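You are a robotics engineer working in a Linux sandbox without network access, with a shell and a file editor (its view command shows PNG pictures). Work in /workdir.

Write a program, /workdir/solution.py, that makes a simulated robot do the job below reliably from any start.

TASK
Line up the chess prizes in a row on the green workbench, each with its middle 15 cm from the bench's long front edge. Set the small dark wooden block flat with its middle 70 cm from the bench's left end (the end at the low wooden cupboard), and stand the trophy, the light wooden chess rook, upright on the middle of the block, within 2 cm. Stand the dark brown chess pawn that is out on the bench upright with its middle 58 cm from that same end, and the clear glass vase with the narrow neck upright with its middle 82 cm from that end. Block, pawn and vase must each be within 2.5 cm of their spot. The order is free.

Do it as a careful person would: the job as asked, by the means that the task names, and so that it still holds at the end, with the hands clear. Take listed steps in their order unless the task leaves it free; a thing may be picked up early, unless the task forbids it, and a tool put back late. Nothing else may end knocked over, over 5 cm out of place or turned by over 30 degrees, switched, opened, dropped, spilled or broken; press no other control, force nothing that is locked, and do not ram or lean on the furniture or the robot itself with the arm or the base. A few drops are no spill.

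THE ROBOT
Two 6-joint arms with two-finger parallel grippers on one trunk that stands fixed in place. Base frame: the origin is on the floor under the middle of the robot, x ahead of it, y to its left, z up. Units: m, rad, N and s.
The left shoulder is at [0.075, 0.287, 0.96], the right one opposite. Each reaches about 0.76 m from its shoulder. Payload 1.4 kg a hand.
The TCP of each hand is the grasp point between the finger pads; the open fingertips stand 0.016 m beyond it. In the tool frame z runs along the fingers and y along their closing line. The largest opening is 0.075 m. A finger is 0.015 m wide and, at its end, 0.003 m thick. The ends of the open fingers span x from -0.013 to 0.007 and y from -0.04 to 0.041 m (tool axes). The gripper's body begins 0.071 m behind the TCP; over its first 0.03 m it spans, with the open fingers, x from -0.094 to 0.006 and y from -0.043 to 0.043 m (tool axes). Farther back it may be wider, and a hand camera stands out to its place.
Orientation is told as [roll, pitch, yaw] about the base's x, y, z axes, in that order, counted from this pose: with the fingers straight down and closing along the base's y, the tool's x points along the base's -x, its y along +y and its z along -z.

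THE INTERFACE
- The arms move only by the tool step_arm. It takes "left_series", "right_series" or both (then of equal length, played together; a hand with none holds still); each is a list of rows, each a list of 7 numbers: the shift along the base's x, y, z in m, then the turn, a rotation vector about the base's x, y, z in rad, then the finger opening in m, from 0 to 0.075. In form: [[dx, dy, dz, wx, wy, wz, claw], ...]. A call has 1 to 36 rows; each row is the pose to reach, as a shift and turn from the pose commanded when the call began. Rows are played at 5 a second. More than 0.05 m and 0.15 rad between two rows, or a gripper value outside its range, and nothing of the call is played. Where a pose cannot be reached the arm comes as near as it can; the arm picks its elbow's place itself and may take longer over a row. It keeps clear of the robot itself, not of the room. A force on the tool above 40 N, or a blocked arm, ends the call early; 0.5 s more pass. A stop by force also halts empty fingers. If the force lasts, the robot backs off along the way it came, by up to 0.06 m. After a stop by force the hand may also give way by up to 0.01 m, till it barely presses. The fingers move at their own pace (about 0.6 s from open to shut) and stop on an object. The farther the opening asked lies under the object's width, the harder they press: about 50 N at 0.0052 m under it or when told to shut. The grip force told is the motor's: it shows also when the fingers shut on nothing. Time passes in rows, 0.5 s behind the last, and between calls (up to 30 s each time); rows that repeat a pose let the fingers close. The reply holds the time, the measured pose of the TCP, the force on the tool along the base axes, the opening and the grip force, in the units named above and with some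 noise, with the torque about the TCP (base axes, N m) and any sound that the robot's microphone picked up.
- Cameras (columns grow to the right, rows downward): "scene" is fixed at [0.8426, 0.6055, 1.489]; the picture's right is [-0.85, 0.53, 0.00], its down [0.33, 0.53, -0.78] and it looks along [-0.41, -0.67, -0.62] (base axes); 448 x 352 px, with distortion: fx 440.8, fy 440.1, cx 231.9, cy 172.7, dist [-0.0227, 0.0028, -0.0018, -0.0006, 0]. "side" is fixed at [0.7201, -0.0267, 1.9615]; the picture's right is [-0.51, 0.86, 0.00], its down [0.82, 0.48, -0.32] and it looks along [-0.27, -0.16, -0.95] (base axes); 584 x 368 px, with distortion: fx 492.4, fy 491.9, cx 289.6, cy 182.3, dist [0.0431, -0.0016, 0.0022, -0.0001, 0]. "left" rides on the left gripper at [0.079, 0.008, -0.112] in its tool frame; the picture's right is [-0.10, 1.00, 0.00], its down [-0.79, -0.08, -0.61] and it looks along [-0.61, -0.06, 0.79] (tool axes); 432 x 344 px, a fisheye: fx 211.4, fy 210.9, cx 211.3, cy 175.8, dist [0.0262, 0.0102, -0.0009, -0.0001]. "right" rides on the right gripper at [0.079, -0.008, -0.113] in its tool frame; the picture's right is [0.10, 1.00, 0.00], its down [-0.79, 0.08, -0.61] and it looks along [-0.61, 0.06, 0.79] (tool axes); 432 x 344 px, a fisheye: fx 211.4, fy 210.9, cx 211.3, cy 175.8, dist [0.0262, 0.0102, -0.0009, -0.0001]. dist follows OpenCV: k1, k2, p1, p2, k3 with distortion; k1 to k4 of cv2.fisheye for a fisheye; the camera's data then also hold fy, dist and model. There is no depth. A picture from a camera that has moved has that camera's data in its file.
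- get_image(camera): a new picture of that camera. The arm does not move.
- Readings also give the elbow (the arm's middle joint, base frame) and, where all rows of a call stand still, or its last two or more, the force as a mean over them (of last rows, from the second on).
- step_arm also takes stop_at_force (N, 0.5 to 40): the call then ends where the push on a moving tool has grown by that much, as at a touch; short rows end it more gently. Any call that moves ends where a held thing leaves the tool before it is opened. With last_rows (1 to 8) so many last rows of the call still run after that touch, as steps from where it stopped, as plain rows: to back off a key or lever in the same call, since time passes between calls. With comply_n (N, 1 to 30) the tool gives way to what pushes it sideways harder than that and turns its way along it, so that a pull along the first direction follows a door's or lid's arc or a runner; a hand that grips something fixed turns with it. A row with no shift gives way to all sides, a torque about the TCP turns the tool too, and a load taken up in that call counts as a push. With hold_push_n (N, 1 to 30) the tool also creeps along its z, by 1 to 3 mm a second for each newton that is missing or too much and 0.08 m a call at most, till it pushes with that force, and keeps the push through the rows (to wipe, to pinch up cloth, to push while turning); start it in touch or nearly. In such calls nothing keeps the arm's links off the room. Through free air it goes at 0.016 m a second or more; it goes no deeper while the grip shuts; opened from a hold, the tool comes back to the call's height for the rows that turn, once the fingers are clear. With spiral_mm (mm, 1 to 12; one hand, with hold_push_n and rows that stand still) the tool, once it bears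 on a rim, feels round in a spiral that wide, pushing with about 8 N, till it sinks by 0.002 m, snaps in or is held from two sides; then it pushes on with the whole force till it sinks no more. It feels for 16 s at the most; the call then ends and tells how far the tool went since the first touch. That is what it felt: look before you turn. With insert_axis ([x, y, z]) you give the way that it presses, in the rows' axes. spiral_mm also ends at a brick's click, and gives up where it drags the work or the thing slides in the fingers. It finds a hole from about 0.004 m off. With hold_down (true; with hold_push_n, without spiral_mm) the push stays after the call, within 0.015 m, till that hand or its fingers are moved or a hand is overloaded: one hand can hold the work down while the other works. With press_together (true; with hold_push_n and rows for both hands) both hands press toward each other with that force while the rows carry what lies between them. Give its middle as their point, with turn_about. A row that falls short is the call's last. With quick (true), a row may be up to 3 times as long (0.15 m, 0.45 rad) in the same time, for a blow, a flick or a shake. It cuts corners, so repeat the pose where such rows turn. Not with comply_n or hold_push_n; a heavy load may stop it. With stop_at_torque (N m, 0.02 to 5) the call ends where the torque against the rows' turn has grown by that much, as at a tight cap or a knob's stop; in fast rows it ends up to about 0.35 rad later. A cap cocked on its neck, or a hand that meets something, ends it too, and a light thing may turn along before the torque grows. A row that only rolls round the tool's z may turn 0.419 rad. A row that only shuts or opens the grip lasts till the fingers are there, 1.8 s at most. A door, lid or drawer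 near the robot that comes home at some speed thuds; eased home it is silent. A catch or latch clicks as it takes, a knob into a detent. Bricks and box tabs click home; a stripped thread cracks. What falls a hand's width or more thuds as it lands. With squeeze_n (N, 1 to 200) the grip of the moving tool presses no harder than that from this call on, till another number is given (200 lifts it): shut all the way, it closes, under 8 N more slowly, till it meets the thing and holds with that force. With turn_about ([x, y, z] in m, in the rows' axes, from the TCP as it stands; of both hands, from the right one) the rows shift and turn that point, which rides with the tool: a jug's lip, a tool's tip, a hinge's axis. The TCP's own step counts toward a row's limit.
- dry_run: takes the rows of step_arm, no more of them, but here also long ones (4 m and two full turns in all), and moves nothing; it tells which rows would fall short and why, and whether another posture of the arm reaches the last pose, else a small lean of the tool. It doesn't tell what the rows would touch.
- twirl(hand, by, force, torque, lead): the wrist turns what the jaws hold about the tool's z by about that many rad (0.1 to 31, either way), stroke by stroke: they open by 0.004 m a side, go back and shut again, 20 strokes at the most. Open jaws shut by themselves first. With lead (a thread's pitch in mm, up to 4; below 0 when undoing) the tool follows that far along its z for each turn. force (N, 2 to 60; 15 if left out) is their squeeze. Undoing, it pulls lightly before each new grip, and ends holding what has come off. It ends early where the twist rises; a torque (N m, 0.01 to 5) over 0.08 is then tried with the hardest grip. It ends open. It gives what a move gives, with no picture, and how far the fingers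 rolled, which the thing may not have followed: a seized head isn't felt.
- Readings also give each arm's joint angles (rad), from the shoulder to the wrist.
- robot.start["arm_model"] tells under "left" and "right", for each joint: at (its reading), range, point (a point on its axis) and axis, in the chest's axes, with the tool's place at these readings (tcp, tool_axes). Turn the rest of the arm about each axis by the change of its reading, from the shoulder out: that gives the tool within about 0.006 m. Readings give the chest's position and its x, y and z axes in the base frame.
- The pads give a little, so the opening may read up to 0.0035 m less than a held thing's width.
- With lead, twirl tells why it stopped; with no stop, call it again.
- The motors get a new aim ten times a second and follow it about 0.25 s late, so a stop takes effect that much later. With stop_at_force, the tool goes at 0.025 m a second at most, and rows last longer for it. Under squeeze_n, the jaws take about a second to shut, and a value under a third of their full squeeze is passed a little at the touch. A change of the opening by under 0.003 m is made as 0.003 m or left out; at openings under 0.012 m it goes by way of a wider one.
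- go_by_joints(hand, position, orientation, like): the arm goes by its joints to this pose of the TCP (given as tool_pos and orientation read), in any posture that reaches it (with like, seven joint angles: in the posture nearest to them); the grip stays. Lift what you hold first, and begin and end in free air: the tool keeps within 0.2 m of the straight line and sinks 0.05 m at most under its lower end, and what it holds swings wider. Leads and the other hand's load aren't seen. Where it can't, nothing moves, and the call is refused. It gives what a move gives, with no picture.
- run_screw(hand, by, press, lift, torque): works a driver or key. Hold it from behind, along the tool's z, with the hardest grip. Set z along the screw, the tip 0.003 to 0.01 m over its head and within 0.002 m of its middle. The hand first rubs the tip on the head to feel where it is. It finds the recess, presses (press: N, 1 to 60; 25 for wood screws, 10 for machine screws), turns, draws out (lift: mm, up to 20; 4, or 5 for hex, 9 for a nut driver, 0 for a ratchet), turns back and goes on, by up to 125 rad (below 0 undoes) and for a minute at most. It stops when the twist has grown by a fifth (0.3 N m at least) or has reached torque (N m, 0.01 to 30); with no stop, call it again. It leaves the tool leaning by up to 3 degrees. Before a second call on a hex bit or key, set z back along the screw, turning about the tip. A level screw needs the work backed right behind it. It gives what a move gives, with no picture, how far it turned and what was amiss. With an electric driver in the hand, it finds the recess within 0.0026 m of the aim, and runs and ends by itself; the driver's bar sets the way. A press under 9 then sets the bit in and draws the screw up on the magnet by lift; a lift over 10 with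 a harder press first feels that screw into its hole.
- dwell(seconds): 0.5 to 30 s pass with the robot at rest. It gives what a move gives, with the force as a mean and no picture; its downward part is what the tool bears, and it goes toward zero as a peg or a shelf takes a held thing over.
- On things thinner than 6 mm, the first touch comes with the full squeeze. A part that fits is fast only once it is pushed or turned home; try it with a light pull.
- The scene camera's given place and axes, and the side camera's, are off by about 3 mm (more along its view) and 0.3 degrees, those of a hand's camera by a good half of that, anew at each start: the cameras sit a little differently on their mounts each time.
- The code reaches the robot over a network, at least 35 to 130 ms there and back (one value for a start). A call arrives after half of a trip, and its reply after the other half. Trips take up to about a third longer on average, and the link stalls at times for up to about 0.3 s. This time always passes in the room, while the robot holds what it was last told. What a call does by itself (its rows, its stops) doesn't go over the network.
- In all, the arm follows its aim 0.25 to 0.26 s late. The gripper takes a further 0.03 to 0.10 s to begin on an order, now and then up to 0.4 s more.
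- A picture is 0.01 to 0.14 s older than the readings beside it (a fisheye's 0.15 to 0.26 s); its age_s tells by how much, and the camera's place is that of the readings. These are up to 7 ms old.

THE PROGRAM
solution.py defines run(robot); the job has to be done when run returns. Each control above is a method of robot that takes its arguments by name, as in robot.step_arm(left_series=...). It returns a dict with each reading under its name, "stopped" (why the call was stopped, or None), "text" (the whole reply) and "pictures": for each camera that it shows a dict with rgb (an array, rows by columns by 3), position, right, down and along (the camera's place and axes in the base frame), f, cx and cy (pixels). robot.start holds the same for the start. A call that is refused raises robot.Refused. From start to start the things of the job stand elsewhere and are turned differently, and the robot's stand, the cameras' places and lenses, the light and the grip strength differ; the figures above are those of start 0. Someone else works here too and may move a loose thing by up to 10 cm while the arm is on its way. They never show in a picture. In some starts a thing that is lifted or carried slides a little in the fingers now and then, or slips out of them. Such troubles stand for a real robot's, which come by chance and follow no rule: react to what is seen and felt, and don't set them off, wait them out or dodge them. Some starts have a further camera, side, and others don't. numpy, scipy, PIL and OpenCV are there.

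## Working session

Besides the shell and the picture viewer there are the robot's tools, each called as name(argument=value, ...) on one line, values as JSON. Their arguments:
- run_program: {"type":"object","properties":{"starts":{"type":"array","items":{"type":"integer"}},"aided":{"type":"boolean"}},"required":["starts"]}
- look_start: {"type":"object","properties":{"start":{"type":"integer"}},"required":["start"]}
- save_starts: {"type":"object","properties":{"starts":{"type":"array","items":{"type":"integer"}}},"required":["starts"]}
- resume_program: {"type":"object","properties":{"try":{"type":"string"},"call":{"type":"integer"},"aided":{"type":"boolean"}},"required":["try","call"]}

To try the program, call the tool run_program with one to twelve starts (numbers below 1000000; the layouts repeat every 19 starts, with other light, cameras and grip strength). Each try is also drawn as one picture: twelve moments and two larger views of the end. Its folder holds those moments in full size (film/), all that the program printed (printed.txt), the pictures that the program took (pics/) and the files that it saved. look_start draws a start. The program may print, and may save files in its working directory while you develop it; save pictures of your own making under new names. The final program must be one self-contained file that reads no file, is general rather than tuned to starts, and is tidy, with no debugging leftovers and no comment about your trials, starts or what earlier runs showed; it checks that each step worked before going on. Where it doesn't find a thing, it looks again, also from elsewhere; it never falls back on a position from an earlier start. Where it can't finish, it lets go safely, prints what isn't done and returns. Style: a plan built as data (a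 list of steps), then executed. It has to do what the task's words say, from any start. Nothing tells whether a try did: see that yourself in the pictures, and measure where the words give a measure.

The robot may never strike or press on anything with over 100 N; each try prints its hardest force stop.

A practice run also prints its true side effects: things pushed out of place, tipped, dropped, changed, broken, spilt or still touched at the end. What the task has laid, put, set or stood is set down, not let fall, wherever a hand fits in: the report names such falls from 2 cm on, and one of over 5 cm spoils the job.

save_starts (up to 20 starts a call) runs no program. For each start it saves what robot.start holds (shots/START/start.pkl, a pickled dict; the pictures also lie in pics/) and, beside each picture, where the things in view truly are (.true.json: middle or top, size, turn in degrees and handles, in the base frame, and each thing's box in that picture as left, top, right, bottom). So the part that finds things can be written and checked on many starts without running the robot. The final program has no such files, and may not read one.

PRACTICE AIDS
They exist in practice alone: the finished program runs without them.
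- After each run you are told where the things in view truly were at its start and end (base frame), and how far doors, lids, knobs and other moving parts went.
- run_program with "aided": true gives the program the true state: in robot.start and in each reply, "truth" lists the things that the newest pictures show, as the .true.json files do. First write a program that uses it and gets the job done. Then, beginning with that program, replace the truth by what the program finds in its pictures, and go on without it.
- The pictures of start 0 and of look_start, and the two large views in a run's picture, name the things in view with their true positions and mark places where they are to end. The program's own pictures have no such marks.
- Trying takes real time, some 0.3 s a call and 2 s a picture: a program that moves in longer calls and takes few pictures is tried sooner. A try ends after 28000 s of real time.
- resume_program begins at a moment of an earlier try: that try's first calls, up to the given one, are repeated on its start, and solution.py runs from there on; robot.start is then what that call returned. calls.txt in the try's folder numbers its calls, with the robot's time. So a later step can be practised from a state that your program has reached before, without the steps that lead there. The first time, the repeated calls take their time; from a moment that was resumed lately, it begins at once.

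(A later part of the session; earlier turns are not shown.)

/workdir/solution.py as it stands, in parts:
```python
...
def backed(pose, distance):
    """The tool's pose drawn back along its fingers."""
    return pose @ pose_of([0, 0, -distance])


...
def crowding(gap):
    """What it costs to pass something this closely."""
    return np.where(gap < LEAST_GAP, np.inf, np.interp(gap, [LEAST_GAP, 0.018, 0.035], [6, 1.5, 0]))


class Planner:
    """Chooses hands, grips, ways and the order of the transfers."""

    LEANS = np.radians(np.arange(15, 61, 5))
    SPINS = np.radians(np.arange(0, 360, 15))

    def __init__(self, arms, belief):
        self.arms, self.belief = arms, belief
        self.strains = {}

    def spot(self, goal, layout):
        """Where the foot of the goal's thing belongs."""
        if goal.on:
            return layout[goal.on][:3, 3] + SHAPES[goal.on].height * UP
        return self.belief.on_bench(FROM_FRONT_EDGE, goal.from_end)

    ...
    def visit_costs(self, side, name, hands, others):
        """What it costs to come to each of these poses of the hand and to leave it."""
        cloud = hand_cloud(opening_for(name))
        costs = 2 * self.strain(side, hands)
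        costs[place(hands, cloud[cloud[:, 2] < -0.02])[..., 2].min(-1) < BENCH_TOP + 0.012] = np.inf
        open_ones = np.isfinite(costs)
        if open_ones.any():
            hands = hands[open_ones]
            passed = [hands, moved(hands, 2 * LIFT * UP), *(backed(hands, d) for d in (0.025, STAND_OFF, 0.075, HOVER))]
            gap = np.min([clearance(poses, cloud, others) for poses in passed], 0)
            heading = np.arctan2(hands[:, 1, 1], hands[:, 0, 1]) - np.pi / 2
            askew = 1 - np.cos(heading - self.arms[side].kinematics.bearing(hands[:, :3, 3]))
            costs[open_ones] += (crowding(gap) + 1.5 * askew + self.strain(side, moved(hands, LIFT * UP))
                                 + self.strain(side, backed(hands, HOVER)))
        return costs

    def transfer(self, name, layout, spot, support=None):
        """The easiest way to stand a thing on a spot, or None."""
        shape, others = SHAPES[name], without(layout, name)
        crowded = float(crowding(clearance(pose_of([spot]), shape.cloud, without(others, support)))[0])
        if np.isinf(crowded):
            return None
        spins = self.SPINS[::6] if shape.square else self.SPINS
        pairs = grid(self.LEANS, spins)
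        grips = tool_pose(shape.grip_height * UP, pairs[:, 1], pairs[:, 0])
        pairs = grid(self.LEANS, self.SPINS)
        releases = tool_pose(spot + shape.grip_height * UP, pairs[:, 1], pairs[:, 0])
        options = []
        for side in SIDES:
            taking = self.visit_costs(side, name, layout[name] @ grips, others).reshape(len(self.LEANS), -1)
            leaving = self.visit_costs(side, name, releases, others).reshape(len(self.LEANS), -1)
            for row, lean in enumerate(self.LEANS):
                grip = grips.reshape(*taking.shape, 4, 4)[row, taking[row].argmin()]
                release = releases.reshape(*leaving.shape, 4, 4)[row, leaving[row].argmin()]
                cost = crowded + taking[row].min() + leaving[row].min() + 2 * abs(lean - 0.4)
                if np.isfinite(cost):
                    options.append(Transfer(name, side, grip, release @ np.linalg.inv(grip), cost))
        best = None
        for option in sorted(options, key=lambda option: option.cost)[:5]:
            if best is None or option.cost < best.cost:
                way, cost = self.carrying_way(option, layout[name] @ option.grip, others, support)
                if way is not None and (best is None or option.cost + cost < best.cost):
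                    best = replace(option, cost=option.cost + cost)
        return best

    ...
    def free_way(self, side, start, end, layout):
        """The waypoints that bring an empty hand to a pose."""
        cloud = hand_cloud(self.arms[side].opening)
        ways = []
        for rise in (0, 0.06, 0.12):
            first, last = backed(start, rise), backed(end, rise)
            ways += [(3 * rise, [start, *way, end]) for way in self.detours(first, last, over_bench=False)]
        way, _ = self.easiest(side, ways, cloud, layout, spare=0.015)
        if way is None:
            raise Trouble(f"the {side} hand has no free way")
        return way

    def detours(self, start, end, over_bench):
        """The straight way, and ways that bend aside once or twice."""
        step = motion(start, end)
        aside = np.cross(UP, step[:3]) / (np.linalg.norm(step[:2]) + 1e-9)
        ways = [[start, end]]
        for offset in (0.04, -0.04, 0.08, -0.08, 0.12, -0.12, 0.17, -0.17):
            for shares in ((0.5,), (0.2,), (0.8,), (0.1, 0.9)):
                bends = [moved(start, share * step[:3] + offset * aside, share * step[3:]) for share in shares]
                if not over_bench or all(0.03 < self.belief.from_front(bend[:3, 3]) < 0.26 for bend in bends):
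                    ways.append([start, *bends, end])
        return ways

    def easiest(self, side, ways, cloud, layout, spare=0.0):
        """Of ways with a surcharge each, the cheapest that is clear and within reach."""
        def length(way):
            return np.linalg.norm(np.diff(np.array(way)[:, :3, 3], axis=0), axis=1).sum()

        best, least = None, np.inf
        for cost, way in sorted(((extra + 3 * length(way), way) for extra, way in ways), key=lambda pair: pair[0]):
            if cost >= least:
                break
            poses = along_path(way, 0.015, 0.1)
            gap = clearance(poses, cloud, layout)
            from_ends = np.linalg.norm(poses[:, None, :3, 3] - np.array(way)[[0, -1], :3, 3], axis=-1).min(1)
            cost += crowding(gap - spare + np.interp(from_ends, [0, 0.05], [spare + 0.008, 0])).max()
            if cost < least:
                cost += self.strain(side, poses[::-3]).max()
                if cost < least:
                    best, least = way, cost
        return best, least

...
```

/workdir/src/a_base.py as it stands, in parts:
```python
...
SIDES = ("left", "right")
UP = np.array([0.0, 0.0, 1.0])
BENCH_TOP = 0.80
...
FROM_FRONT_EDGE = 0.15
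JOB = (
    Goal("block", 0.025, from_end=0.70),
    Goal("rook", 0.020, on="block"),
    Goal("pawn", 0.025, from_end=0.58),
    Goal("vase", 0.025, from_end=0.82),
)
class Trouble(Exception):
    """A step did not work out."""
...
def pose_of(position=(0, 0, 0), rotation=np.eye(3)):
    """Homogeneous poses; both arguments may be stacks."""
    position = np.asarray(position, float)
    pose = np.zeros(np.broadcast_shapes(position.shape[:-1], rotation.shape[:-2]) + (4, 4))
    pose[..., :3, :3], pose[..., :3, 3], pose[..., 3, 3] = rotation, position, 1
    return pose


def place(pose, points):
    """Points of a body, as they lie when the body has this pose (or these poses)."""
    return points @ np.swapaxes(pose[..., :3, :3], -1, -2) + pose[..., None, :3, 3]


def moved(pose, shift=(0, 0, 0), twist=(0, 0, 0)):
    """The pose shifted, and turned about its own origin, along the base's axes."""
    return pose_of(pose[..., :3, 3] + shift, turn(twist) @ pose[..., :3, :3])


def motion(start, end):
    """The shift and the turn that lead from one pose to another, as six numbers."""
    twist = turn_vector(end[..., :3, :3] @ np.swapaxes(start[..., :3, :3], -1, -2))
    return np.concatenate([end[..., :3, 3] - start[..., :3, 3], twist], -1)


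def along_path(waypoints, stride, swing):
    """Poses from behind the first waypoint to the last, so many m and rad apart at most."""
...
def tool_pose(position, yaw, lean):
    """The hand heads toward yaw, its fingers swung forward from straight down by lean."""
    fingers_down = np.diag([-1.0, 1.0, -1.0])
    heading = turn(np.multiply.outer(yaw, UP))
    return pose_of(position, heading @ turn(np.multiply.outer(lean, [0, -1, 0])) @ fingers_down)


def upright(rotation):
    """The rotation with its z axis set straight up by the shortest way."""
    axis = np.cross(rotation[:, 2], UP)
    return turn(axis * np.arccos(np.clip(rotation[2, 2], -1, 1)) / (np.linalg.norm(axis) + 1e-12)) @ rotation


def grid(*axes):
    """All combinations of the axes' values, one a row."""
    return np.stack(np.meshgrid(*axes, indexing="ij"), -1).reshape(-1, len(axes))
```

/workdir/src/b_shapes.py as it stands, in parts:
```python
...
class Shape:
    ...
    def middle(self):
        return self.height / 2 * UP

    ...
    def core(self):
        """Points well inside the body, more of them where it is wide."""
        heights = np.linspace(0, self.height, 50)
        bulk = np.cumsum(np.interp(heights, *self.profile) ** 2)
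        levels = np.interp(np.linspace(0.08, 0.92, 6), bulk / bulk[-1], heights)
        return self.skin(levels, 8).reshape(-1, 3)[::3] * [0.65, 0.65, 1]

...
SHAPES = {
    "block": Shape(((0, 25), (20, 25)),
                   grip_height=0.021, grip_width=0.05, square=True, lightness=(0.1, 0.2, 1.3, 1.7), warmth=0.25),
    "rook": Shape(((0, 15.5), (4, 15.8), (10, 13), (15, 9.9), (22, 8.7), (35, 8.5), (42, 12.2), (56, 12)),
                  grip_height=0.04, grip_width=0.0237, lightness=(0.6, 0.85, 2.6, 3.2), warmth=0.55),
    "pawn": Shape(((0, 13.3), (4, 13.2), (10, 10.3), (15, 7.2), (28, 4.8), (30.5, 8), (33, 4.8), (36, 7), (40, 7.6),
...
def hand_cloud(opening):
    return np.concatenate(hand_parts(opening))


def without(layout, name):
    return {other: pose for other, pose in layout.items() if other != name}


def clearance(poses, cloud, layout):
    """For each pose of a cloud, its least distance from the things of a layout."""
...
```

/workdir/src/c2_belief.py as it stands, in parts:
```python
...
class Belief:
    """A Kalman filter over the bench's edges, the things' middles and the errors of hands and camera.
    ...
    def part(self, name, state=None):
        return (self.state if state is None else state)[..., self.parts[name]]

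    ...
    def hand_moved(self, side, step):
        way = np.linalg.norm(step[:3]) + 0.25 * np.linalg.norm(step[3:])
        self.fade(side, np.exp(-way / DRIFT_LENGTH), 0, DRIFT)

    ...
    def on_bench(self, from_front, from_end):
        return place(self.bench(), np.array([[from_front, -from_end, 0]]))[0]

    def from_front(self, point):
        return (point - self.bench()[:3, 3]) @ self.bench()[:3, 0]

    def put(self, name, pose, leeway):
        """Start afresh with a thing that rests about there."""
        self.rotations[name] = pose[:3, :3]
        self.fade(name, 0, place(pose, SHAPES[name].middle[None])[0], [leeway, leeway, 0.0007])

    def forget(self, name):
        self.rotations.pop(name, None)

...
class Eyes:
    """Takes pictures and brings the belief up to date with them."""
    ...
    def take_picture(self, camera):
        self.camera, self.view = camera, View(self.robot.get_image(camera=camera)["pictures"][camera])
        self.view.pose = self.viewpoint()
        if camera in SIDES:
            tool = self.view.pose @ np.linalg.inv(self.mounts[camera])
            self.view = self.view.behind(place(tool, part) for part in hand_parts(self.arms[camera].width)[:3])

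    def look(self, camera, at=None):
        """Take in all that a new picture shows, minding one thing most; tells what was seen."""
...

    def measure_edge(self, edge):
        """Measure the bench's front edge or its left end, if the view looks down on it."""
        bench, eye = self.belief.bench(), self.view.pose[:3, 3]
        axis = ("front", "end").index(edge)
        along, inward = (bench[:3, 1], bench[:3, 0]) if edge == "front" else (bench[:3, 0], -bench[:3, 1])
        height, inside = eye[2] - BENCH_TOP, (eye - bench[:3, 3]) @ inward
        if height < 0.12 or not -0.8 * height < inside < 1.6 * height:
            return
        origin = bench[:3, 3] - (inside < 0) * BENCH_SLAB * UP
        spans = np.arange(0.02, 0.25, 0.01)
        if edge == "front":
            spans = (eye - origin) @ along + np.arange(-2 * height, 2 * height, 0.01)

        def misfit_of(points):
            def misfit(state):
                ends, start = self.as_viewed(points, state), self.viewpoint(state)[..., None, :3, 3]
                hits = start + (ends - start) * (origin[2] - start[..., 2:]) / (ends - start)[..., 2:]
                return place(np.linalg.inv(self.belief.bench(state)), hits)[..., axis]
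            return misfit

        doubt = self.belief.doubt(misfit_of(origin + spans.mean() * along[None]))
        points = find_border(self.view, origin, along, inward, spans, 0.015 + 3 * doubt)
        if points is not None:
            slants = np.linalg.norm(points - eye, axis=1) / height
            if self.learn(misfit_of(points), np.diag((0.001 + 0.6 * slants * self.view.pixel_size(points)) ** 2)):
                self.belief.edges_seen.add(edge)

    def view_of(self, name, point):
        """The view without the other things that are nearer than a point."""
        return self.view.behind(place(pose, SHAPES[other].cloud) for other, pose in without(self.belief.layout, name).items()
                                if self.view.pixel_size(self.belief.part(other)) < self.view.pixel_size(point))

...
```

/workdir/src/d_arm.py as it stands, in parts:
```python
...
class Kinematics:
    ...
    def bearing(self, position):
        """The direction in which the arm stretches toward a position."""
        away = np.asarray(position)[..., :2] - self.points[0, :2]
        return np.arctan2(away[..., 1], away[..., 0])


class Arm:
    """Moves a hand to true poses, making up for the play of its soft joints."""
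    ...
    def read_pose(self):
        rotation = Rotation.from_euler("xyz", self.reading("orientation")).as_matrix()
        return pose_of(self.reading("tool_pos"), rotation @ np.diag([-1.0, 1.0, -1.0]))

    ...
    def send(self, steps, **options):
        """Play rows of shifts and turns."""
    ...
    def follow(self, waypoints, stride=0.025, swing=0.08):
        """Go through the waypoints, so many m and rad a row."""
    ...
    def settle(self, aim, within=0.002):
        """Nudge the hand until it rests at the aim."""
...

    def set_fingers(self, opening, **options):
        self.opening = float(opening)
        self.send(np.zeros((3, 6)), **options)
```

```bash
cd /workdir; cat > src/e_plan.py <<'E'
# ----------------------------------------------------------------------------- planning

LIFT = 0.012
HOVER = 0.10
STAND_OFFS = (HOVER, 0.075, 0.05, 0.025)
LEAST_GAP = 0.007
CRUISING_HEIGHT = BENCH_TOP + 0.22


@dataclass
class Transfer:
    """One step of the plan: in this layout, a hand takes a thing and stands it elsewhere.

    The grip is the hand's pose in the thing's frame, the target the thing's new pose.
    """
    name: str
    side: str
    layout: dict
    grip: np.ndarray
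    target: np.ndarray
    cost: float


def backed(pose, distance):
    """The tool's pose drawn back along its fingers."""
    return pose @ pose_of([0, 0, -distance])


def opening_for(name):
    return min(Arm.FULLY_OPEN, SHAPES[name].grip_width + 0.04)


def crowding(gap):
    """What it costs to pass something this closely."""
    return np.where(gap < LEAST_GAP, np.inf, np.interp(gap, [LEAST_GAP, 0.018, 0.035], [6, 1.5, 0]))


def room_around(name, foot, layout):
    """How far a thing that stood there would be from the others, leaving out what it stands on."""
    beside = {other: pose for other, pose in without(layout, name).items()
              if pose[2, 3] + SHAPES[other].height > foot[2] + 0.005}
    return clearance(pose_of([foot]), SHAPES[name].cloud, beside)[0]


class Planner:
    """Chooses hands, grips, ways and the order of the transfers."""

    LEANS = np.radians(np.arange(10, 61, 5))
    SPINS = np.radians(np.arange(0, 360, 15))

    def __init__(self, arms, belief):
        self.arms, self.belief = arms, belief
        self.strains = {}

    def spot(self, goal, layout):
        """Where the foot of the goal's thing belongs."""
        if goal.on:
            return layout[goal.on][:3, 3] + SHAPES[goal.on].height * UP
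        return self.belief.on_bench(FROM_FRONT_EDGE, goal.from_end)

    def strain(self, side, poses):
        key = side, poses.round(4).tobytes()
        if key not in self.strains:
            self.strains[key] = self.arms[side].kinematics.strain(self.belief.read_pose(side, poses))
        return self.strains[key]

    def visit_costs(self, side, name, hands, others):
        """What it costs to come to each of these poses of the hand and to leave it."""
        cloud = hand_cloud(opening_for(name))
        strain = self.strain(side, hands)
        usable = (strain < 1) & (place(hands, cloud[cloud[:, 2] < -0.02])[..., 2].min(-1) > BENCH_TOP + 0.012)
        costs = np.full(len(hands), np.inf)
        if usable.any():
            hands = hands[usable]
            passed = [hands, moved(hands, 2 * LIFT * UP), *(backed(hands, distance) for distance in STAND_OFFS)]
            gap = np.min([clearance(poses, cloud, others) for poses in passed], 0)
            heading = np.arctan2(hands[:, 1, 1], hands[:, 0, 1]) - np.pi / 2
            askew = 1 - np.cos(heading - self.arms[side].kinematics.bearing(hands[:, :3, 3]))
            costs[usable] = (crowding(gap) + 1.5 * askew + strain[usable] + self.strain(side, moved(hands, LIFT * UP))
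                             + self.strain(side, backed(hands, HOVER)))
        return costs

    def transfer(self, name, layout, spot):
        """The easiest way to stand a thing on a spot, or None."""
        shape, others = SHAPES[name], without(layout, name)
        crowded = float(crowding(room_around(name, spot, layout)))
        if np.isinf(crowded) or clearance(moved(layout[name][None], LIFT * UP), shape.cloud, others)[0] < 0.002:
            return None
        pairs = grid(self.LEANS, self.SPINS[::6] if shape.square else self.SPINS)
        grips = tool_pose(shape.grip_height * UP, pairs[:, 1], pairs[:, 0])
        pairs = grid(self.LEANS, self.SPINS)
        releases = tool_pose(spot + shape.grip_height * UP, pairs[:, 1], pairs[:, 0])
        options = []
        for side in SIDES:
            taking = self.visit_costs(side, name, layout[name] @ grips, others).reshape(len(self.LEANS), -1)
            leaving = self.visit_costs(side, name, releases, others).reshape(len(self.LEANS), -1)
            for row, lean in enumerate(self.LEANS):
                grip = grips.reshape(*taking.shape, 4, 4)[row, taking[row].argmin()]
                release = releases.reshape(*leaving.shape, 4, 4)[row, leaving[row].argmin()]
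                poor_view = np.interp(lean, [0.3, 0.7, 1.05], [0, 1.2, 4])
                cost = crowded + taking[row].min() + leaving[row].min() + poor_view
                if np.isfinite(cost):
                    options.append(Transfer(name, side, layout, grip, release @ np.linalg.inv(grip), cost))
        best = None
        for option in sorted(options, key=lambda option: option.cost)[:5]:
            if best is None or option.cost < best.cost:
                way, cost = self.carrying_way(option)
                if way is not None and (best is None or option.cost + cost < best.cost):
                    best = replace(option, cost=option.cost + cost)
        return best

    def carrying_way(self, transfer):
        """The hand's waypoints that bring a held thing over its target, as low as may be, and their cost."""
        shape = SHAPES[transfer.name]
        cloud = np.concatenate([hand_cloud(shape.grip_width), place(np.linalg.inv(transfer.grip), shape.cloud)])
        start, end = (moved(pose, LIFT * UP) @ transfer.grip for pose in (transfer.layout[transfer.name], transfer.target))
        ways = []
        for rise in (0, 0.022, 0.06):
            level = min(start[2, 3], end[2, 3]) + rise
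            first, last = (moved(pose, (level - pose[2, 3]) * UP) for pose in (start, end))
            for way in self.detours(first, last, over_bench=True):
                ways.append((60 * rise, self.stepped(self.stepped(way, end)[::-1], start)[::-1]))
        return self.easiest(transfer.side, ways, cloud, without(transfer.layout, transfer.name))

    @staticmethod
    def stepped(way, end):
        """A level way led on to its end: up shortly before a higher one, straight down to a lower one."""
        climb = end[2, 3] - way[-1][2, 3]
        if climb < 0.005:
            return way + [end] * bool(climb < -0.005)
        back = motion(way[-1], way[-2])
        back *= min(1, 0.065 / (np.linalg.norm(back[:3]) + 1e-9))
        landing = moved(way[-1], back[:3], back[3:])
        return [*way[:-1], landing, moved(landing, climb * UP), end]

    def free_way(self, side, start, end, layout):
        """The waypoints that bring an empty hand to a pose."""
        ways = []
        for rise in (0, 0.06, 0.12):
            drawn_back = [backed(pose, rise) for pose in (start, end)]
            raised = [moved(pose, np.clip(CRUISING_HEIGHT - pose[2, 3], 0, rise + 0.05) * UP) for pose in (start, end)]
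            for extra, (first, last) in ((3 * rise, drawn_back), (2 * rise, raised)):
                ways += [(extra, [start, *way, end]) for way in self.detours(first, last, over_bench=False)]
        way, _ = self.easiest(side, ways, hand_cloud(self.arms[side].opening), layout, spare=0.015)
        if way is None:
            raise Trouble(f"the {side} hand has no free way")
        return way[1:]

    def detours(self, start, end, over_bench):
        """The straight way, and ways that bend aside once or twice."""
        step = motion(start, end)
        aside = np.cross(UP, step[:3]) / (np.linalg.norm(step[:2]) + 1e-9)
        ways = [[start, end]]
        for offset in (0.04, -0.04, 0.08, -0.08, 0.12, -0.12, 0.17, -0.17):
            for shares in ((0.5,), (0.2,), (0.8,), (0.1, 0.9)):
                bends = [moved(start, share * step[:3] + offset * aside, share * step[3:]) for share in shares]
                if not over_bench or all(0.04 < self.belief.from_front(bend[:3, 3]) < 0.23 for bend in bends):
                    ways.append([start, *bends, end])
        return ways

    def easiest(self, side, ways, cloud, layout, spare=0.0):
        """Of ways with a surcharge each, the cheapest that is clear and within reach."""
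        def length(way):
            return np.linalg.norm(np.diff(np.array(way)[:, :3, 3], axis=0), axis=1).sum()

        best, least = None, np.inf
        for cost, way in sorted(((extra + 3 * length(way), way) for extra, way in ways), key=lambda pair: pair[0]):
            if cost >= least:
                break
            poses = along_path(way, 0.015, 0.1)
            gap = clearance(poses, cloud, layout)
            from_ends = np.linalg.norm(poses[:, None, :3, 3] - np.array(way)[[0, -1], :3, 3], axis=-1).min(1)
            cost += crowding(gap - spare + np.interp(from_ends, [0, 0.05], [spare + 0.008, 0])).max()
            if cost < least:
                cost += self.strain(side, poses[::-3]).max()
                if cost < least:
                    best, least = way, cost
        return best, least

    def in_order(self, goals, layout):
        """One transfer for each goal, in their easiest order; None if there is no such order."""
        known = {}

        def search_on(remaining, layout):
            if not remaining:
                return []
            if remaining not in known:
                plans = []
                for goal in remaining:
                    if any(other.name == goal.on for other in remaining):
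                        continue
                    first = self.transfer(goal.name, layout, self.spot(goal, layout))
                    rest = first and search_on(tuple(other for other in remaining if other != goal),
                                               {**layout, goal.name: first.target})
                    if rest is not None:
                        plans.append([first, *rest])
                known[remaining] = min(plans, key=lambda plan: sum(step.cost for step in plan), default=None)
            return known[remaining]

        return search_on(tuple(goals), layout)

    def spare_spots(self, name, layout):
        """Free places off the row, the nearest first."""
        row = [goal.from_end for goal in JOB if goal.from_end]
        spots = [self.belief.on_bench(from_front, from_end) for from_front in (0.055, 0.1, 0.15)
                 for from_end in np.arange(min(row) - 0.24, max(row) + 0.25, 0.06)
                 if np.hypot(from_front - FROM_FRONT_EDGE, np.abs(from_end - np.array(row)).min()) > 0.1]
        spots = [spot for spot in spots if room_around(name, spot, layout) > 0.04]
        return sorted(spots, key=lambda spot: np.linalg.norm(spot - layout[name][:3, 3]))

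    def plan(self, goals, layout):
        """The transfers that reach the goals, if need be with a thing set aside first; else as many as can be."""
        self.strains.clear()
        plan = self.in_order(goals, layout)
        if plan is not None:
            return plan
        for goal in sorted(JOB, key=lambda goal: goal not in goals):
            for spot in self.spare_spots(goal.name, layout)[:4] if goal.name in layout else ():
                first = self.transfer(goal.name, layout, spot)
                rest = first and self.in_order([other for other in JOB if other in goals or other == goal],
                                               {**layout, goal.name: first.target})
                if rest:
                    return [first, *rest]
        singles = (self.in_order([goal], layout) for goal in goals if all(other.name != goal.on for other in goals))
        return next(filter(None, singles), [])


E
cat > src/f_work.py <<'E'
# ---------------------------------------------------------------------------- the doing

@dataclass(frozen=True)
class Outlook:
    """A hand looks down on the bench from over its front edge, so far to the robot's left."""
    side: str
    leftward: float
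    yaw: float = 0.0
    lean: float = 0.3


FIRST_SURVEY = (Outlook("left", 0.08, -0.35), Outlook("left", 0.28), Outlook("left", 0.5, 0.1),
                Outlook("right", -0.08, 0.35), Outlook("right", -0.3))
OTHER_SURVEY = (Outlook("left", 0.58, 0.5, 0.45), Outlook("left", 0.4, -0.3), Outlook("left", 0.18, 0.2, 0.5),
                Outlook("right", -0.02, 0.1, 0.45), Outlook("right", -0.2, 0.5, 0.5), Outlook("right", -0.42, -0.3, 0.45))
LAST_SURVEY = (Outlook("left", 0.3, -0.3), Outlook("left", 0.08, -0.35), Outlook("right", -0.08, 0.35))
PARKED = {side: tool_pose([0.27, 0.42 * sign, CRUISING_HEIGHT], 0.45 * sign, 0.3) for side, sign in zip(SIDES, (1, -1))}
SQUEEZE = 25
MOST_ROUNDS = 14


def apart(pose, other):
    return np.linalg.norm(pose[:3, 3] - other[:3, 3])


class Handling:
    """Carries out one transfer."""

    def __init__(self, worker, transfer):
        self.worker, self.transfer = worker, transfer
        self.belief, self.eyes, self.planner = worker.belief, worker.eyes, worker.planner
        self.name, self.shape = transfer.name, SHAPES[transfer.name]
        self.side, self.arm = transfer.side, worker.arms[transfer.side]
        self.grip = self.first_grip = None
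        self.resting_place = None

    def run(self):
        try:
            self.approach()
            self.grasp()
            self.carry()
        finally:
            try:
                if self.grip is not None:
                    self.set_down()
            finally:
                self.withdraw()

    @property
    def held_pose(self):
        return self.arm.pose @ np.linalg.inv(self.grip)

    def sight(self):
        """Look, and tell the hand's pose for the grip, provided that all stands as planned."""
        seen = self.eyes.look(self.side, at=self.name)
        self.worker.check_layout(self.transfer.layout)
        now, planned = self.belief.layout[self.name], self.transfer.layout[self.name]
        if self.shape.square and np.linalg.norm(motion(planned, now)[3:]) > 0.3:
            raise Trouble(f"the {self.name} is turned")
        return pose_of(now[:3, 3], (now if self.shape.square else planned)[:3, :3]) @ self.transfer.grip, self.name in seen

    def approach(self):
        """Come up to the thing along the fingers, looking again at every step."""
        self.arm.opening = opening_for(self.name)
        aim = self.transfer.layout[self.name] @ self.transfer.grip
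        self.worker.go(self.side, backed(aim, HOVER))
        for stand_off in (*STAND_OFFS[1:], 0):
            aim, seen = self.sight()
            if not seen and stand_off < 0.03:
                self.belief.forget(self.name)
                raise Trouble(f"the {self.name} is not to be seen between the fingers")
            self.arm.follow([backed(aim, stand_off)], stride=0.01)
        for _ in range(3):
            aim, _ = self.sight()
            if apart(aim, self.arm.pose) < 0.003:
                break
            self.arm.settle(aim)

    def grasp(self):
        standing = self.belief.layout[self.name]
        self.arm.set_fingers(0, squeeze_n=SQUEEZE)
        if abs(self.arm.width - self.shape.grip_width) > 0.006:
            raise Trouble(f"the fingers did not close on the {self.name} as they should")
        hand = self.arm.pose
        centred = moved(standing, hand[:3, 1] * (hand[:3, 1] @ (hand[:3, 3] - standing[:3, 3])))
        self.grip = np.linalg.inv(centred) @ hand
        self.resting_place = pose_of(centred[:3, 3] * [1, 1, 0] + standing[2, 3] * UP, centred[:3, :3])
        self.belief.forget(self.name)
        self.grip = self.first_grip = self.seen_grip(0.002, 0.03)

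    def seen_grip(self, shift, tilt):
        """The grip as the hand's camera shows it; the one so far if it shows none."""
        sighting = self.eyes.look_at_held(self.side, self.name, self.grip, shift, tilt)
        return self.grip if sighting is None else sighting

    def check_hold(self):
        """Follow the thing if it has slid in the fingers; tells whether it needs a new grip."""
        if self.arm.width < 0.005:
            raise Trouble(f"the {self.name} slipped out")
        grip = self.seen_grip(0.008, 0.12)
        if apart(np.linalg.inv(grip), np.linalg.inv(self.grip)) > 0.004:
            self.grip = grip
        return apart(np.linalg.inv(self.grip), np.linalg.inv(self.first_grip)) > 0.008

    def carry(self):
        """Bring the thing over its target in short legs, a finger's breadth over what is under it."""
        transfer = self.transfer
        way, _ = self.planner.carrying_way(transfer)
        if way is None:
            raise Trouble(f"there is no free way for the {self.name}")
        stations = np.array(way) @ np.linalg.inv(transfer.grip)
        stations[0] = moved(self.resting_place, (stations[0][2, 3] - transfer.layout[self.name][2, 3]) * UP)
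        for station in [stations[0], *along_path(stations, 0.05, 0.3)]:
            self.arm.follow([station @ self.grip], stride=0.01, swing=0.05)
            self.arm.settle(station @ self.grip, within=0.004)
            grip, slid = self.grip, self.check_hold()
            if self.grip is not grip:
                self.arm.settle(station @ self.grip, within=0.004)
            below = pose_of(station[:3, 3] * [1, 1, 0] + BENCH_TOP * UP, station[:3, :3])
            if room_around(self.name, below[:3, 3], self.belief.layout) > LEAST_GAP:
                self.resting_place = below
                if slid and apart(below, transfer.target) > 0.001:
                    raise Trouble(f"the {self.name} slid in the fingers")
        self.resting_place = self.worker.refreshed(transfer)

    def set_down(self):
        """Lower the thing on its resting place until the hand is borne; a thing that is gone is noted there."""
        arm, rest = self.arm, self.resting_place
        if arm.width < 0.005:
            self.belief.put(self.name, pose_of(self.held_pose[:3, 3] * [1, 1, 0] + BENCH_TOP * UP, rest[:3, :3]), 0.015)
            return
        try:
            over = moved(rest, max(self.held_pose[2, 3] - rest[2, 3], 0.004) * UP) @ self.grip
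            arm.settle(over)
            arm.follow([moved(rest, 0.003 * UP) @ self.grip], stride=0.005)
        finally:
            arm.touch_down()
            self.belief.put(self.name, pose_of(self.held_pose[:3, 3] * [1, 1, 0] + rest[2, 3] * UP, upright(self.held_pose[:3, :3])), 0.005)

    def withdraw(self):
        """Open, back off along the fingers and see how the thing stands."""
        self.arm.set_fingers(opening_for(self.name))
        start = self.arm.pose
        for stand_off in (0.03, HOVER) if start[2, 3] < CRUISING_HEIGHT - 0.03 else ():
            self.arm.follow([backed(start, stand_off)], stride=0.012)
            self.eyes.look(self.side, at=self.name)


class Worker:
    """Surveys, plans and carries out the plan until the job is seen to be done."""

    def __init__(self, robot):
        self.robot, self.belief = robot, Belief()
        self.arms = {side: Arm(robot, side, self.belief) for side in SIDES}
        self.eyes = Eyes(robot, self.belief, self.arms)
        self.planner = Planner(self.arms, self.belief)

    def go(self, side, aim):
        arm = self.arms[side]
        arm.follow(self.planner.free_way(side, arm.pose, aim, self.belief.layout), stride=0.04, swing=0.12)

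    def park(self, *sides):
        for side in sides:
            if apart(self.arms[side].pose, PARKED[side]) > 0.03:
                self.go(side, PARKED[side])

    def survey(self, outlooks):
        """Look from the fixed camera and from these outlooks; tells what was seen."""
        self.park(*SIDES)
        seen = self.eyes.look("scene")
        for side, group in itertools.groupby(outlooks, key=lambda outlook: outlook.side):
            self.arms[side].opening = Arm.FULLY_OPEN
            for outlook in group:
                over_edge = self.belief.part("front")[0] + 0.03
                self.go(side, tool_pose([over_edge, outlook.leftward, CRUISING_HEIGHT], outlook.yaw, outlook.lean))
                seen |= self.eyes.look(side)
            self.park(side)
        return seen

    def missing(self):
        """What the job needs and the pictures have not shown."""
        edges = [f"bench's {edge} edge" for edge in ("front", "end") if edge not in self.belief.edges_seen]
        return edges + [name for name in SHAPES if name not in self.belief.layout]

    def open_goals(self, share):
        """The goals that are missed by more than a share of their tolerance, or rest on such a one."""
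        layout, goals = self.belief.layout, []
        for goal in JOB:
            if (len(self.belief.edges_seen) < 2 or goal.name not in layout or any(other.name == goal.on for other in goals)
                    or np.linalg.norm(layout[goal.name][:3, 3] - self.planner.spot(goal, layout)) > share * goal.tolerance):
                goals.append(goal)
        return goals

    def check_layout(self, planned):
        for name, pose in planned.items():
            if name not in self.belief.layout or apart(self.belief.layout[name], pose) > 0.015:
                raise Trouble(f"the {name} is not where it was")

    def refreshed(self, transfer):
        """The transfer's target, moved along with its goal's spot by what has been seen since it was planned."""
        goal = next(goal for goal in JOB if goal.name == transfer.name)
        spot = self.planner.spot(goal, {**transfer.layout, **self.belief.layout})
        near = np.linalg.norm(spot - transfer.target[:3, 3]) < 0.03
        return pose_of(spot, transfer.target[:3, :3]) if near else transfer.target

    def round(self):
        """Plan from what is known and carry the plan out; tells whether there may be more to do."""
        for outlooks in (FIRST_SURVEY, OTHER_SURVEY):
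            if self.missing():
                self.survey(outlooks)
        layout, goals = self.belief.layout, self.open_goals(0.6)
        if not goals:
            for name in set(SHAPES) - self.survey(LAST_SURVEY):
                self.belief.forget(name)
            return bool(self.open_goals(0.6))
        doable = [goal for goal in goals if {goal.name, goal.on or goal.name} <= set(layout)]
        plan = self.planner.plan(doable, layout) if len(self.belief.edges_seen) == 2 else []
        for transfer in plan:
            self.survey(())
            self.check_layout(transfer.layout)
            Handling(self, transfer).run()
        return bool(plan)

    def work(self):
        for _ in range(MOST_ROUNDS):
            try:
                if not self.round():
                    break
            except (Trouble, self.robot.Refused) as trouble:
                print(f"Looking and planning anew: {trouble}")
        try:
            self.park(*SIDES)
        except (Trouble, self.robot.Refused) as trouble:
            print(f"The hands are not parked: {trouble}")
        for thing in self.missing():
            print(f"Not found: the {thing}")
        for goal in self.open_goals(1):
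            print(f"Not done: the {goal.name} is not in its place")
        if not self.open_goals(1):
            print("Done: block, rook, pawn and vase stand in their places.")


def run(robot):
    Worker(robot).work()
E
python - <<'E'
p='/workdir/src/d_arm.py'; s=open(p).read()
s=s.replace('''    def set_fingers(''','''    def touch_down(self):
        """Sink in small steps until something bears the hand, then ease off."""
        stalls = 0
        for _ in range(16):
            height = self.pose[2, 3]
            self.send(2 * [[0, 0, -0.003, 0, 0, 0]])
            stalls = stalls + 1 if height - self.pose[2, 3] < 0.0007 else 0
            if stalls == 2:
                break
        self.send(2 * [[0, 0, 0.005, 0, 0, 0]])

    def set_fingers(''').rstrip()+"\n\n\n"
open(p,'w').write(s)
p='/workdir/src/c2_belief.py'; s=open(p).read()
s=s.replace('''    def measure_edge(self''','''    def look_at_held(self, side, name, grip, shift, tilt):
        """The hand's pose in the frame of the thing that it holds, or None; that may have slid and swung so far."""
        self.take_picture(side)
        hand = self.view.pose @ np.linalg.inv(self.mounts[side])
        changes = grid(np.linspace(-3, 0.6, 10) * shift, np.linspace(-2, 2, 7) * tilt)
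        poses = moved(hand, changes[:, :1] * UP, changes[:, 1:] * hand[:3, 1]) @ np.linalg.inv(grip)
        spin = tilt if SHAPES[name].square else 0.001
        sighting = search(self.view_of(name, hand[:3, 3]), SHAPES[name], poses, [shift, shift, shift, tilt, tilt, spin])
        return np.linalg.inv(sighting.pose) @ hand if sighting and sighting.match > self.FAIR else None

    def measure_edge(self''')
open(p,'w').write(s)
E
cat > dev.py <<'E'


# ======================================================================= development only
import pickle, time, traceback
TRUE_NAMES={'walnut plinth':'block','chess rook':'rook','chess pawn':'pawn','bud vase':'vase'}
np.set_printoptions(precision=1,suppress=True,linewidth=200)
_dbg=[]; _th={}; _rec=[None]
def dprint(*a): _dbg.append(' '.join(map(str,a)))
class Recorder:
    def __init__(s,robot):
        s._r=robot; s.start=robot.start; s.Refused=robot.Refused; s.log=[('start',robot.start)]; s.tag=''; s.take(robot.start)
    def take(s,r):
        for t in r.get('truth') or []: _th[TRUE_NAMES.get(t['name'],t['name'])]=t
    def __getattr__(s,n):
        def f(**kw):
            r=getattr(s._r,n)(**kw); s.log.append((s.tag,dict(r,_call=n,_args=kw))); s.take(r)
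            return r
        return f
def _terr(b,n):
    if n not in _th or n not in b.layout: return ''
    return str(((b.part(n)-_th[n]['centre'])*1000).round().astype(int))
def _berr(b):
    if 'workbench front strip' not in _th: return (b.on_bench(.15,.7)*1000).round()
    t=_th['workbench front strip']['top']; return ((b.on_bench(.15,.7)-[t[0]+.03,t[1]+.2,.8])*1000).round()[:2]
def _wrap(cls,name,after=None,before=None):
    f=getattr(cls,name)
    def g(s,*a,**k):
        if before: before(s,*a,**k)
        r=f(s,*a,**k)
        if after: after(s,r,*a,**k)
        return r
    setattr(cls,name,g)
_ms=[]
_search=search
def search(view,shape,poses,leeway):
    r=_search(view,shape,poses,leeway); n=[k for k in SHAPES if SHAPES[k] is shape][0]
    _ms.append('%s%s:%s'%(n[0],'' if len(poses)==441 else 'H' if len(poses)==70 else '*','-' if r is None else '%.2f'%r.match)); return r
def _snap(s,*a,**k):
    R=_rec[0]; R.log[-1][1]['_belief']=(s.belief.state.copy(),s.belief.spread.astype(np.float32),dict(s.belief.rotations),set(s.belief.edges_seen))
_wrap(Eyes,'take_picture',lambda s,r,*a:_snap(s))
def _alook(s,r,camera,at=None):
    b=s.belief; _rec[0].log[-1][1]['_pose']=s.view.pose
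    dprint(len(_rec[0].log)-1,'look',camera,' '.join(_ms),'|',' '.join(n[0]+_terr(b,n) for n in sorted(r)),'| bench',_berr(b),'skew',np.degrees(b.part(camera+' skew')) if camera in SIDES else ''); _ms.clear()
_wrap(Eyes,'look',_alook)
def _aheld(s,r,side,name,grip,shift,tilt):
    _rec[0].log[-1][1].update(_pose=s.view.pose,_grip=grip,_name=name); hand=s.arms[side].pose; t=_th.get(name)
    d=None if r is None else motion(hand@np.linalg.inv(grip),hand@np.linalg.inv(r))
    own=hand@np.linalg.inv(grip)
    dprint(len(_rec[0].log)-1,'held',' '.join(_ms),'w %.1f'%(s.arms[side].width*1000),'change',None if d is None else ((d[:3]*1000).round(),np.degrees(d[3:]).round()),'z %.0f'%(own[2,3]*1000-800),
           ('true dz %.0f dxy %s tilt %s'%(t['foot_top_z'][0]*1000-800,((place(own,SHAPES[name].middle[None])[0]-t['centre'])*1000).round()[:2],t['tilt'])) if t else ''); _ms.clear()
_wrap(Eyes,'look_at_held',_aheld)
def _d(s):
    g=s.layout[s.name]@s.grip; r=s.target@s.grip; y=lambda g:np.degrees(np.arctan2(-g[0,1],g[1,1]))
    return '%s %s L%.0f y%.0f>%.0f c%.1f'%(s.name,s.side[0],np.degrees(np.arccos(-g[2,2])),y(g),y(r),s.cost)
_wrap(Planner,'plan',lambda s,r,*a:dprint('PLAN',' | '.join(map(_d,r))))
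def _tagger(ph):
    def f(s,*a):
        _rec[0].tag=ph+' '+s.name; dprint('--',ph,s.name,'t',s.arm.reply['time_s'])
    return f
for _p in ('approach','grasp','carry','set_down','withdraw'): _wrap(Handling,_p,before=_tagger(_p))
def _sv(s,o): _rec[0].tag='survey'
_wrap(Worker,'survey',before=_sv)
_print=print
def print(*a): dprint('PRINT',*a); _print(*a)
def run(robot):
    R=_rec[0]=Recorder(robot); t0=time.process_time()
    try: Worker(R).work()
    except Exception: dprint(traceback.format_exc()); _print(traceback.format_exc()[-600:])
    finally:
        dprint('cpu',time.process_time()-t0)
        pickle.dump(R.log,open('log.pkl','wb')); open('dbg.txt','w').write('\n'.join(_dbg)+'\n')
E
cat > mk.sh <<'E'
#!/bin/bash
cd /workdir
cat src/a_base.py src/b_shapes.py src/c1_view.py src/c2_belief.py src/d_arm.py src/e_plan.py src/f_work.py > core.py
if [ "$1" = final ]; then cp core.py solution.py; else cat core.py dev.py > solution.py; fi
E
chmod +x mk.sh; ./mk.sh
cat > replay.py <<'E'
# feed logged pictures through Eyes
import sys,types,pickle
exec(open('solution.py').read())
run_=sys.argv[1]; N=int(sys.argv[2])
L=pickle.load(open(run_+'/log.pkl','rb'))
class Fake:
    start=L[0][1]; Refused=RuntimeError
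    def get_image(s,camera): return s.cur
F=Fake(); R=_rec[0]=Recorder(F); W=Worker(R)
for n,(tag,r) in enumerate(L[1:N],1):
    if 'left_tool_pos' in r:
        for a in W.arms.values():
            b=a.read_pose; a.reply=r; W.belief.hand_moved(a.side,motion(b,a.read_pose))
    elif r.get('pictures'):
        F.cur=r; t=time.time(); W.eyes.look(r['_args']['camera'],at=(tag.split()+[''])[1]); _print(n,tag,_dbg[-1],'%.2fs'%(time.time()-t))
E
for r in 004_start0 005_start1 005_start7; do OMP_NUM_THREADS=1 python replay.py runs/$r 19; done
```

```text
2 park 1 look left  |  | bench [45.  0.] skew [0. 0. 0.] 0.04s
4 park 2 look right  |  | bench [45.  0.] skew [0. 0. 0.] 0.04s
6 end 3 look left b*:- r*:- p*:- v*:0.19 |  | bench [ 23. -20.] skew [ 0.1 -1.   1.5] 0.31s
8 survey 4 look scene b*:0.99 r*:0.52 p*:1.00 v*:0.92 | b[-4 -2  0] p[-1  0  0] v[-6 -5  0] | bench [ -4. -19.] skew  0.57s
10 hover block 5 look right b:1.00 r*:0.82 | b[1 0 0] r[3 1 0] | bench [ -2. -20.] skew [ 1.3  1.3 -2.5] 0.13s
12 near block 6 look right b:1.00 | b[2 1 0] | bench [ -1. -20.] skew [ 1.4  1.  -2.6] 0.07s
17 at block 7 look right b:0.68 | b[2 0 0] | bench [ -1. -21.] skew [ 1.5  0.7 -2.7] 0.11s
2 park 1 look left  |  | bench [ 45. -50.] skew [0. 0. 0.] 0.03s
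4 park 2 look right  |  | bench [ 45. -50.] skew [0. 0. 0.] 0.03s
6 end 3 look left b*:0.54 r*:- p*:0.18 v*:0.12 |  | bench [ 11. -15.] skew [ 1.  -1.7 -0.3] 0.43s
8 survey 4 look scene b*:0.76 r*:0.35 p*:- v*:0.89 | b[0 1 0] v[0 1 0] | bench [ -0. -13.] skew  1.23s
10 hover block 5 look right b:1.00 r*:0.58 p*:0.15 | b[0 2 0] r[-6 -5  0] | bench [ -0. -13.] skew [ 0.9  4.8 -0.9] 0.16s
12 near block 6 look right b:- b*:0.54 p*:0.20 |  | bench [ -0. -13.] skew [ 0.9  4.8 -0.9] 0.18s
15 hover block 7 look right b:0.22 b*:0.99 p*:0.40 | b[ 1 10  0] | bench [ -3. -10.] skew [ 0.9  3.  -0.2] 0.21s
17 near block 8 look right b:0.92 p*:0.32 | b[3 5 0] | bench [ -2. -11.] skew [ 1.1  1.5 -0.8] 0.14s
2 park 1 look left  |  | bench [-55.   0.] skew [0. 0. 0.] 0.04s
4 park 2 look right  |  | bench [-55.   0.] skew [0. 0. 0.] 0.03s
6 end 3 look left b*:0.52 r*:- p*:0.99 v*:0.07 | p[-3  1  0] | bench [-6. -4.] skew [ 0.8 -0.1  0.4] 0.38s
8 survey 4 look scene b*:0.96 r*:- v*:0.87 | b[-1  3  0] v[-1  0  0] | bench [-3. -3.] skew  1.03s
10 hover block 5 look right b:0.74 r*:0.75 | b[ 5 -1  0] r[ 3 -2  0] | bench [-0. -1.] skew [ 0.  -4.5  0.1] 0.15s
12 near block 6 look right b:0.50 | b[ 5 -2  0] | bench [ 0. -1.] skew [ 0.6 -4.2  0.3] 0.10s
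17 at block 7 look right b:0.41 | b[ 5 -1  0] | bench [ 0. -1.] skew [ 0.  -3.1 -0.2] 0.11s
```

run_program(starts=[0,1,7], aided=true)

```text
start 0: the program ran to its end; ended at 661 s after 445 calls; force stops 0; side effects: none; picture: runs/007_start0/film.png
truly, at the start (base frame, m): walnut plinth middle [0.441, -0.279, 0.81], turned 34.0 degrees; workbench front strip top [0.475, -0.2, 0.8], turned -90.0 degrees; chess rook middle [0.375, -0.046, 0.828], turned 9.0 degrees; walnut plinth top top [0.441, -0.279, 0.819], turned 22.0 degrees; chess pawn middle [0.459, 0.188, 0.824], turned -120.0 degrees; bud vase middle [0.548, -0.302, 0.875], turned 177.0 degrees; big cardboard offcut middle [0.695, 0.119, 0.802], turned -88.0 degrees
truly, at the end (base frame, m): walnut plinth middle [0.506, -0.009, 0.81], turned 60.0 degrees; workbench front strip top [0.475, -0.2, 0.8], turned -90.0 degrees; chess rook middle [0.504, -0.007, 0.848], turned -6.0 degrees; walnut plinth top top [0.506, -0.009, 0.819], turned 48.0 degrees; chess pawn middle [0.502, 0.114, 0.824], turned -120.0 degrees; bud vase middle [0.507, -0.123, 0.875], turned -167.0 degrees
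truly, parts that move: blue motor shaft turns from 0 (shut) to 360 (open) degrees: 0 at the start, 0 to 0 on the way, 0 at the end; left turn button turns from 0 (shut) to 90 (open) degrees: 0 at the start, 0 to 0 on the way, 0 at the end; right turn button turns from 0 (shut) to 90 (open) degrees: -0 at the start, -0 to -0 on the way, -0 at the end
Not found: the block
Not done: the block is not in its place
Not done: the rook is not in its place

start 1: the program ran to its end; ended at 641 s after 444 calls; force stops 0; side effects: none; picture: runs/007_start1/film.png
truly, at the start (base frame, m): walnut plinth middle [0.474, -0.184, 0.81], turned 129.0 degrees; workbench front strip top [0.475, -0.15, 0.8], turned -90.0 degrees; chess rook middle [0.39, -0.037, 0.828], turned -155.0 degrees; walnut plinth top top [0.474, -0.184, 0.819], turned 117.0 degrees; chess pawn middle [0.431, 0.179, 0.824], turned -106.0 degrees; bud vase middle [0.563, -0.297, 0.875], turned 61.0 degrees
truly, at the end (base frame, m): walnut plinth middle [0.506, 0.031, 0.81], turned 150.0 degrees; workbench front strip top [0.475, -0.15, 0.8], turned -90.0 degrees; chess rook middle [0.506, 0.035, 0.848], turned -140.0 degrees; walnut plinth top top [0.506, 0.031, 0.819], turned 138.0 degrees; chess pawn middle [0.502, 0.16, 0.824], turned -106.0 degrees; bud vase middle [0.509, -0.078, 0.875], turned 92.0 degrees
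truly, parts that move: blue motor shaft turns from 0 (shut) to 360 (open) degrees: 0 at the start, 0 to 0 on the way, 0 at the end; right turn button turns from 0 (shut) to 90 (open) degrees: -0 at the start, -0 to -0 on the way, -0 at the end; left turn button turns from 0 (shut) to 90 (open) degrees: 0 at the start, 0 to 0 on the way, 0 at the end
Looking and planning anew: the block is not where it was
Looking and planning anew: the block slid in the fingers
Not found: the block
Not done: the block is not in its place
Not done: the rook is not in its place

start 7: the program ran to its end; ended at 33 s after 16 calls; force stops 0; side effects: none; picture: runs/007_start7/film.png
truly, at the start (base frame, m): walnut plinth middle [0.537, -0.264, 0.81], turned 164.0 degrees; workbench front strip top [0.575, -0.2, 0.8], turned -90.0 degrees; chess rook middle [0.599, -0.095, 0.828], turned -127.0 degrees; walnut plinth top top [0.537, -0.264, 0.819], turned 152.0 degrees; chess pawn middle [0.466, 0.294, 0.824], turned 65.0 degrees; bud vase middle [0.662, -0.295, 0.875], turned -83.0 degrees
truly, at the end (base frame, m): walnut plinth middle [0.537, -0.264, 0.81], turned 164.0 degrees; workbench front strip top [0.575, -0.2, 0.8], turned -90.0 degrees; chess rook middle [0.599, -0.095, 0.828], turned -127.0 degrees; walnut plinth top top [0.537, -0.264, 0.819], turned 152.0 degrees; chess pawn middle [0.466, 0.294, 0.824], turned 65.0 degrees; bud vase middle [0.662, -0.295, 0.875], turned -83.0 degrees
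Looking and planning anew: the left hand has no free way
Looking and planning anew: the left hand has no free way
Looking and planning anew: the left hand has no free way
Looking and planning anew: the left hand has no free way
Looking and planning anew: the left hand has no free way
Looking and planning anew: the left hand has no free way
Looking and planning anew: the left hand has no free way
Looking and planning anew: the left hand has no free way
Looking and planning anew: the left hand has no free way
Looking and planning anew: the left hand has no free way
Looking and planning anew: the left hand has no free way
Looking and planning anew: the left hand has no free way
Looking and planning anew: the left hand has no free way
Looking and planning anew: the left hand has no free way
Not found: the bench's end edge
Not found: the rook
Not found: the pawn
Not done: the block is not in its place
Not done: the rook is not in its place
Not done: the pawn is not in its place
Not done: the vase is not in its place
```

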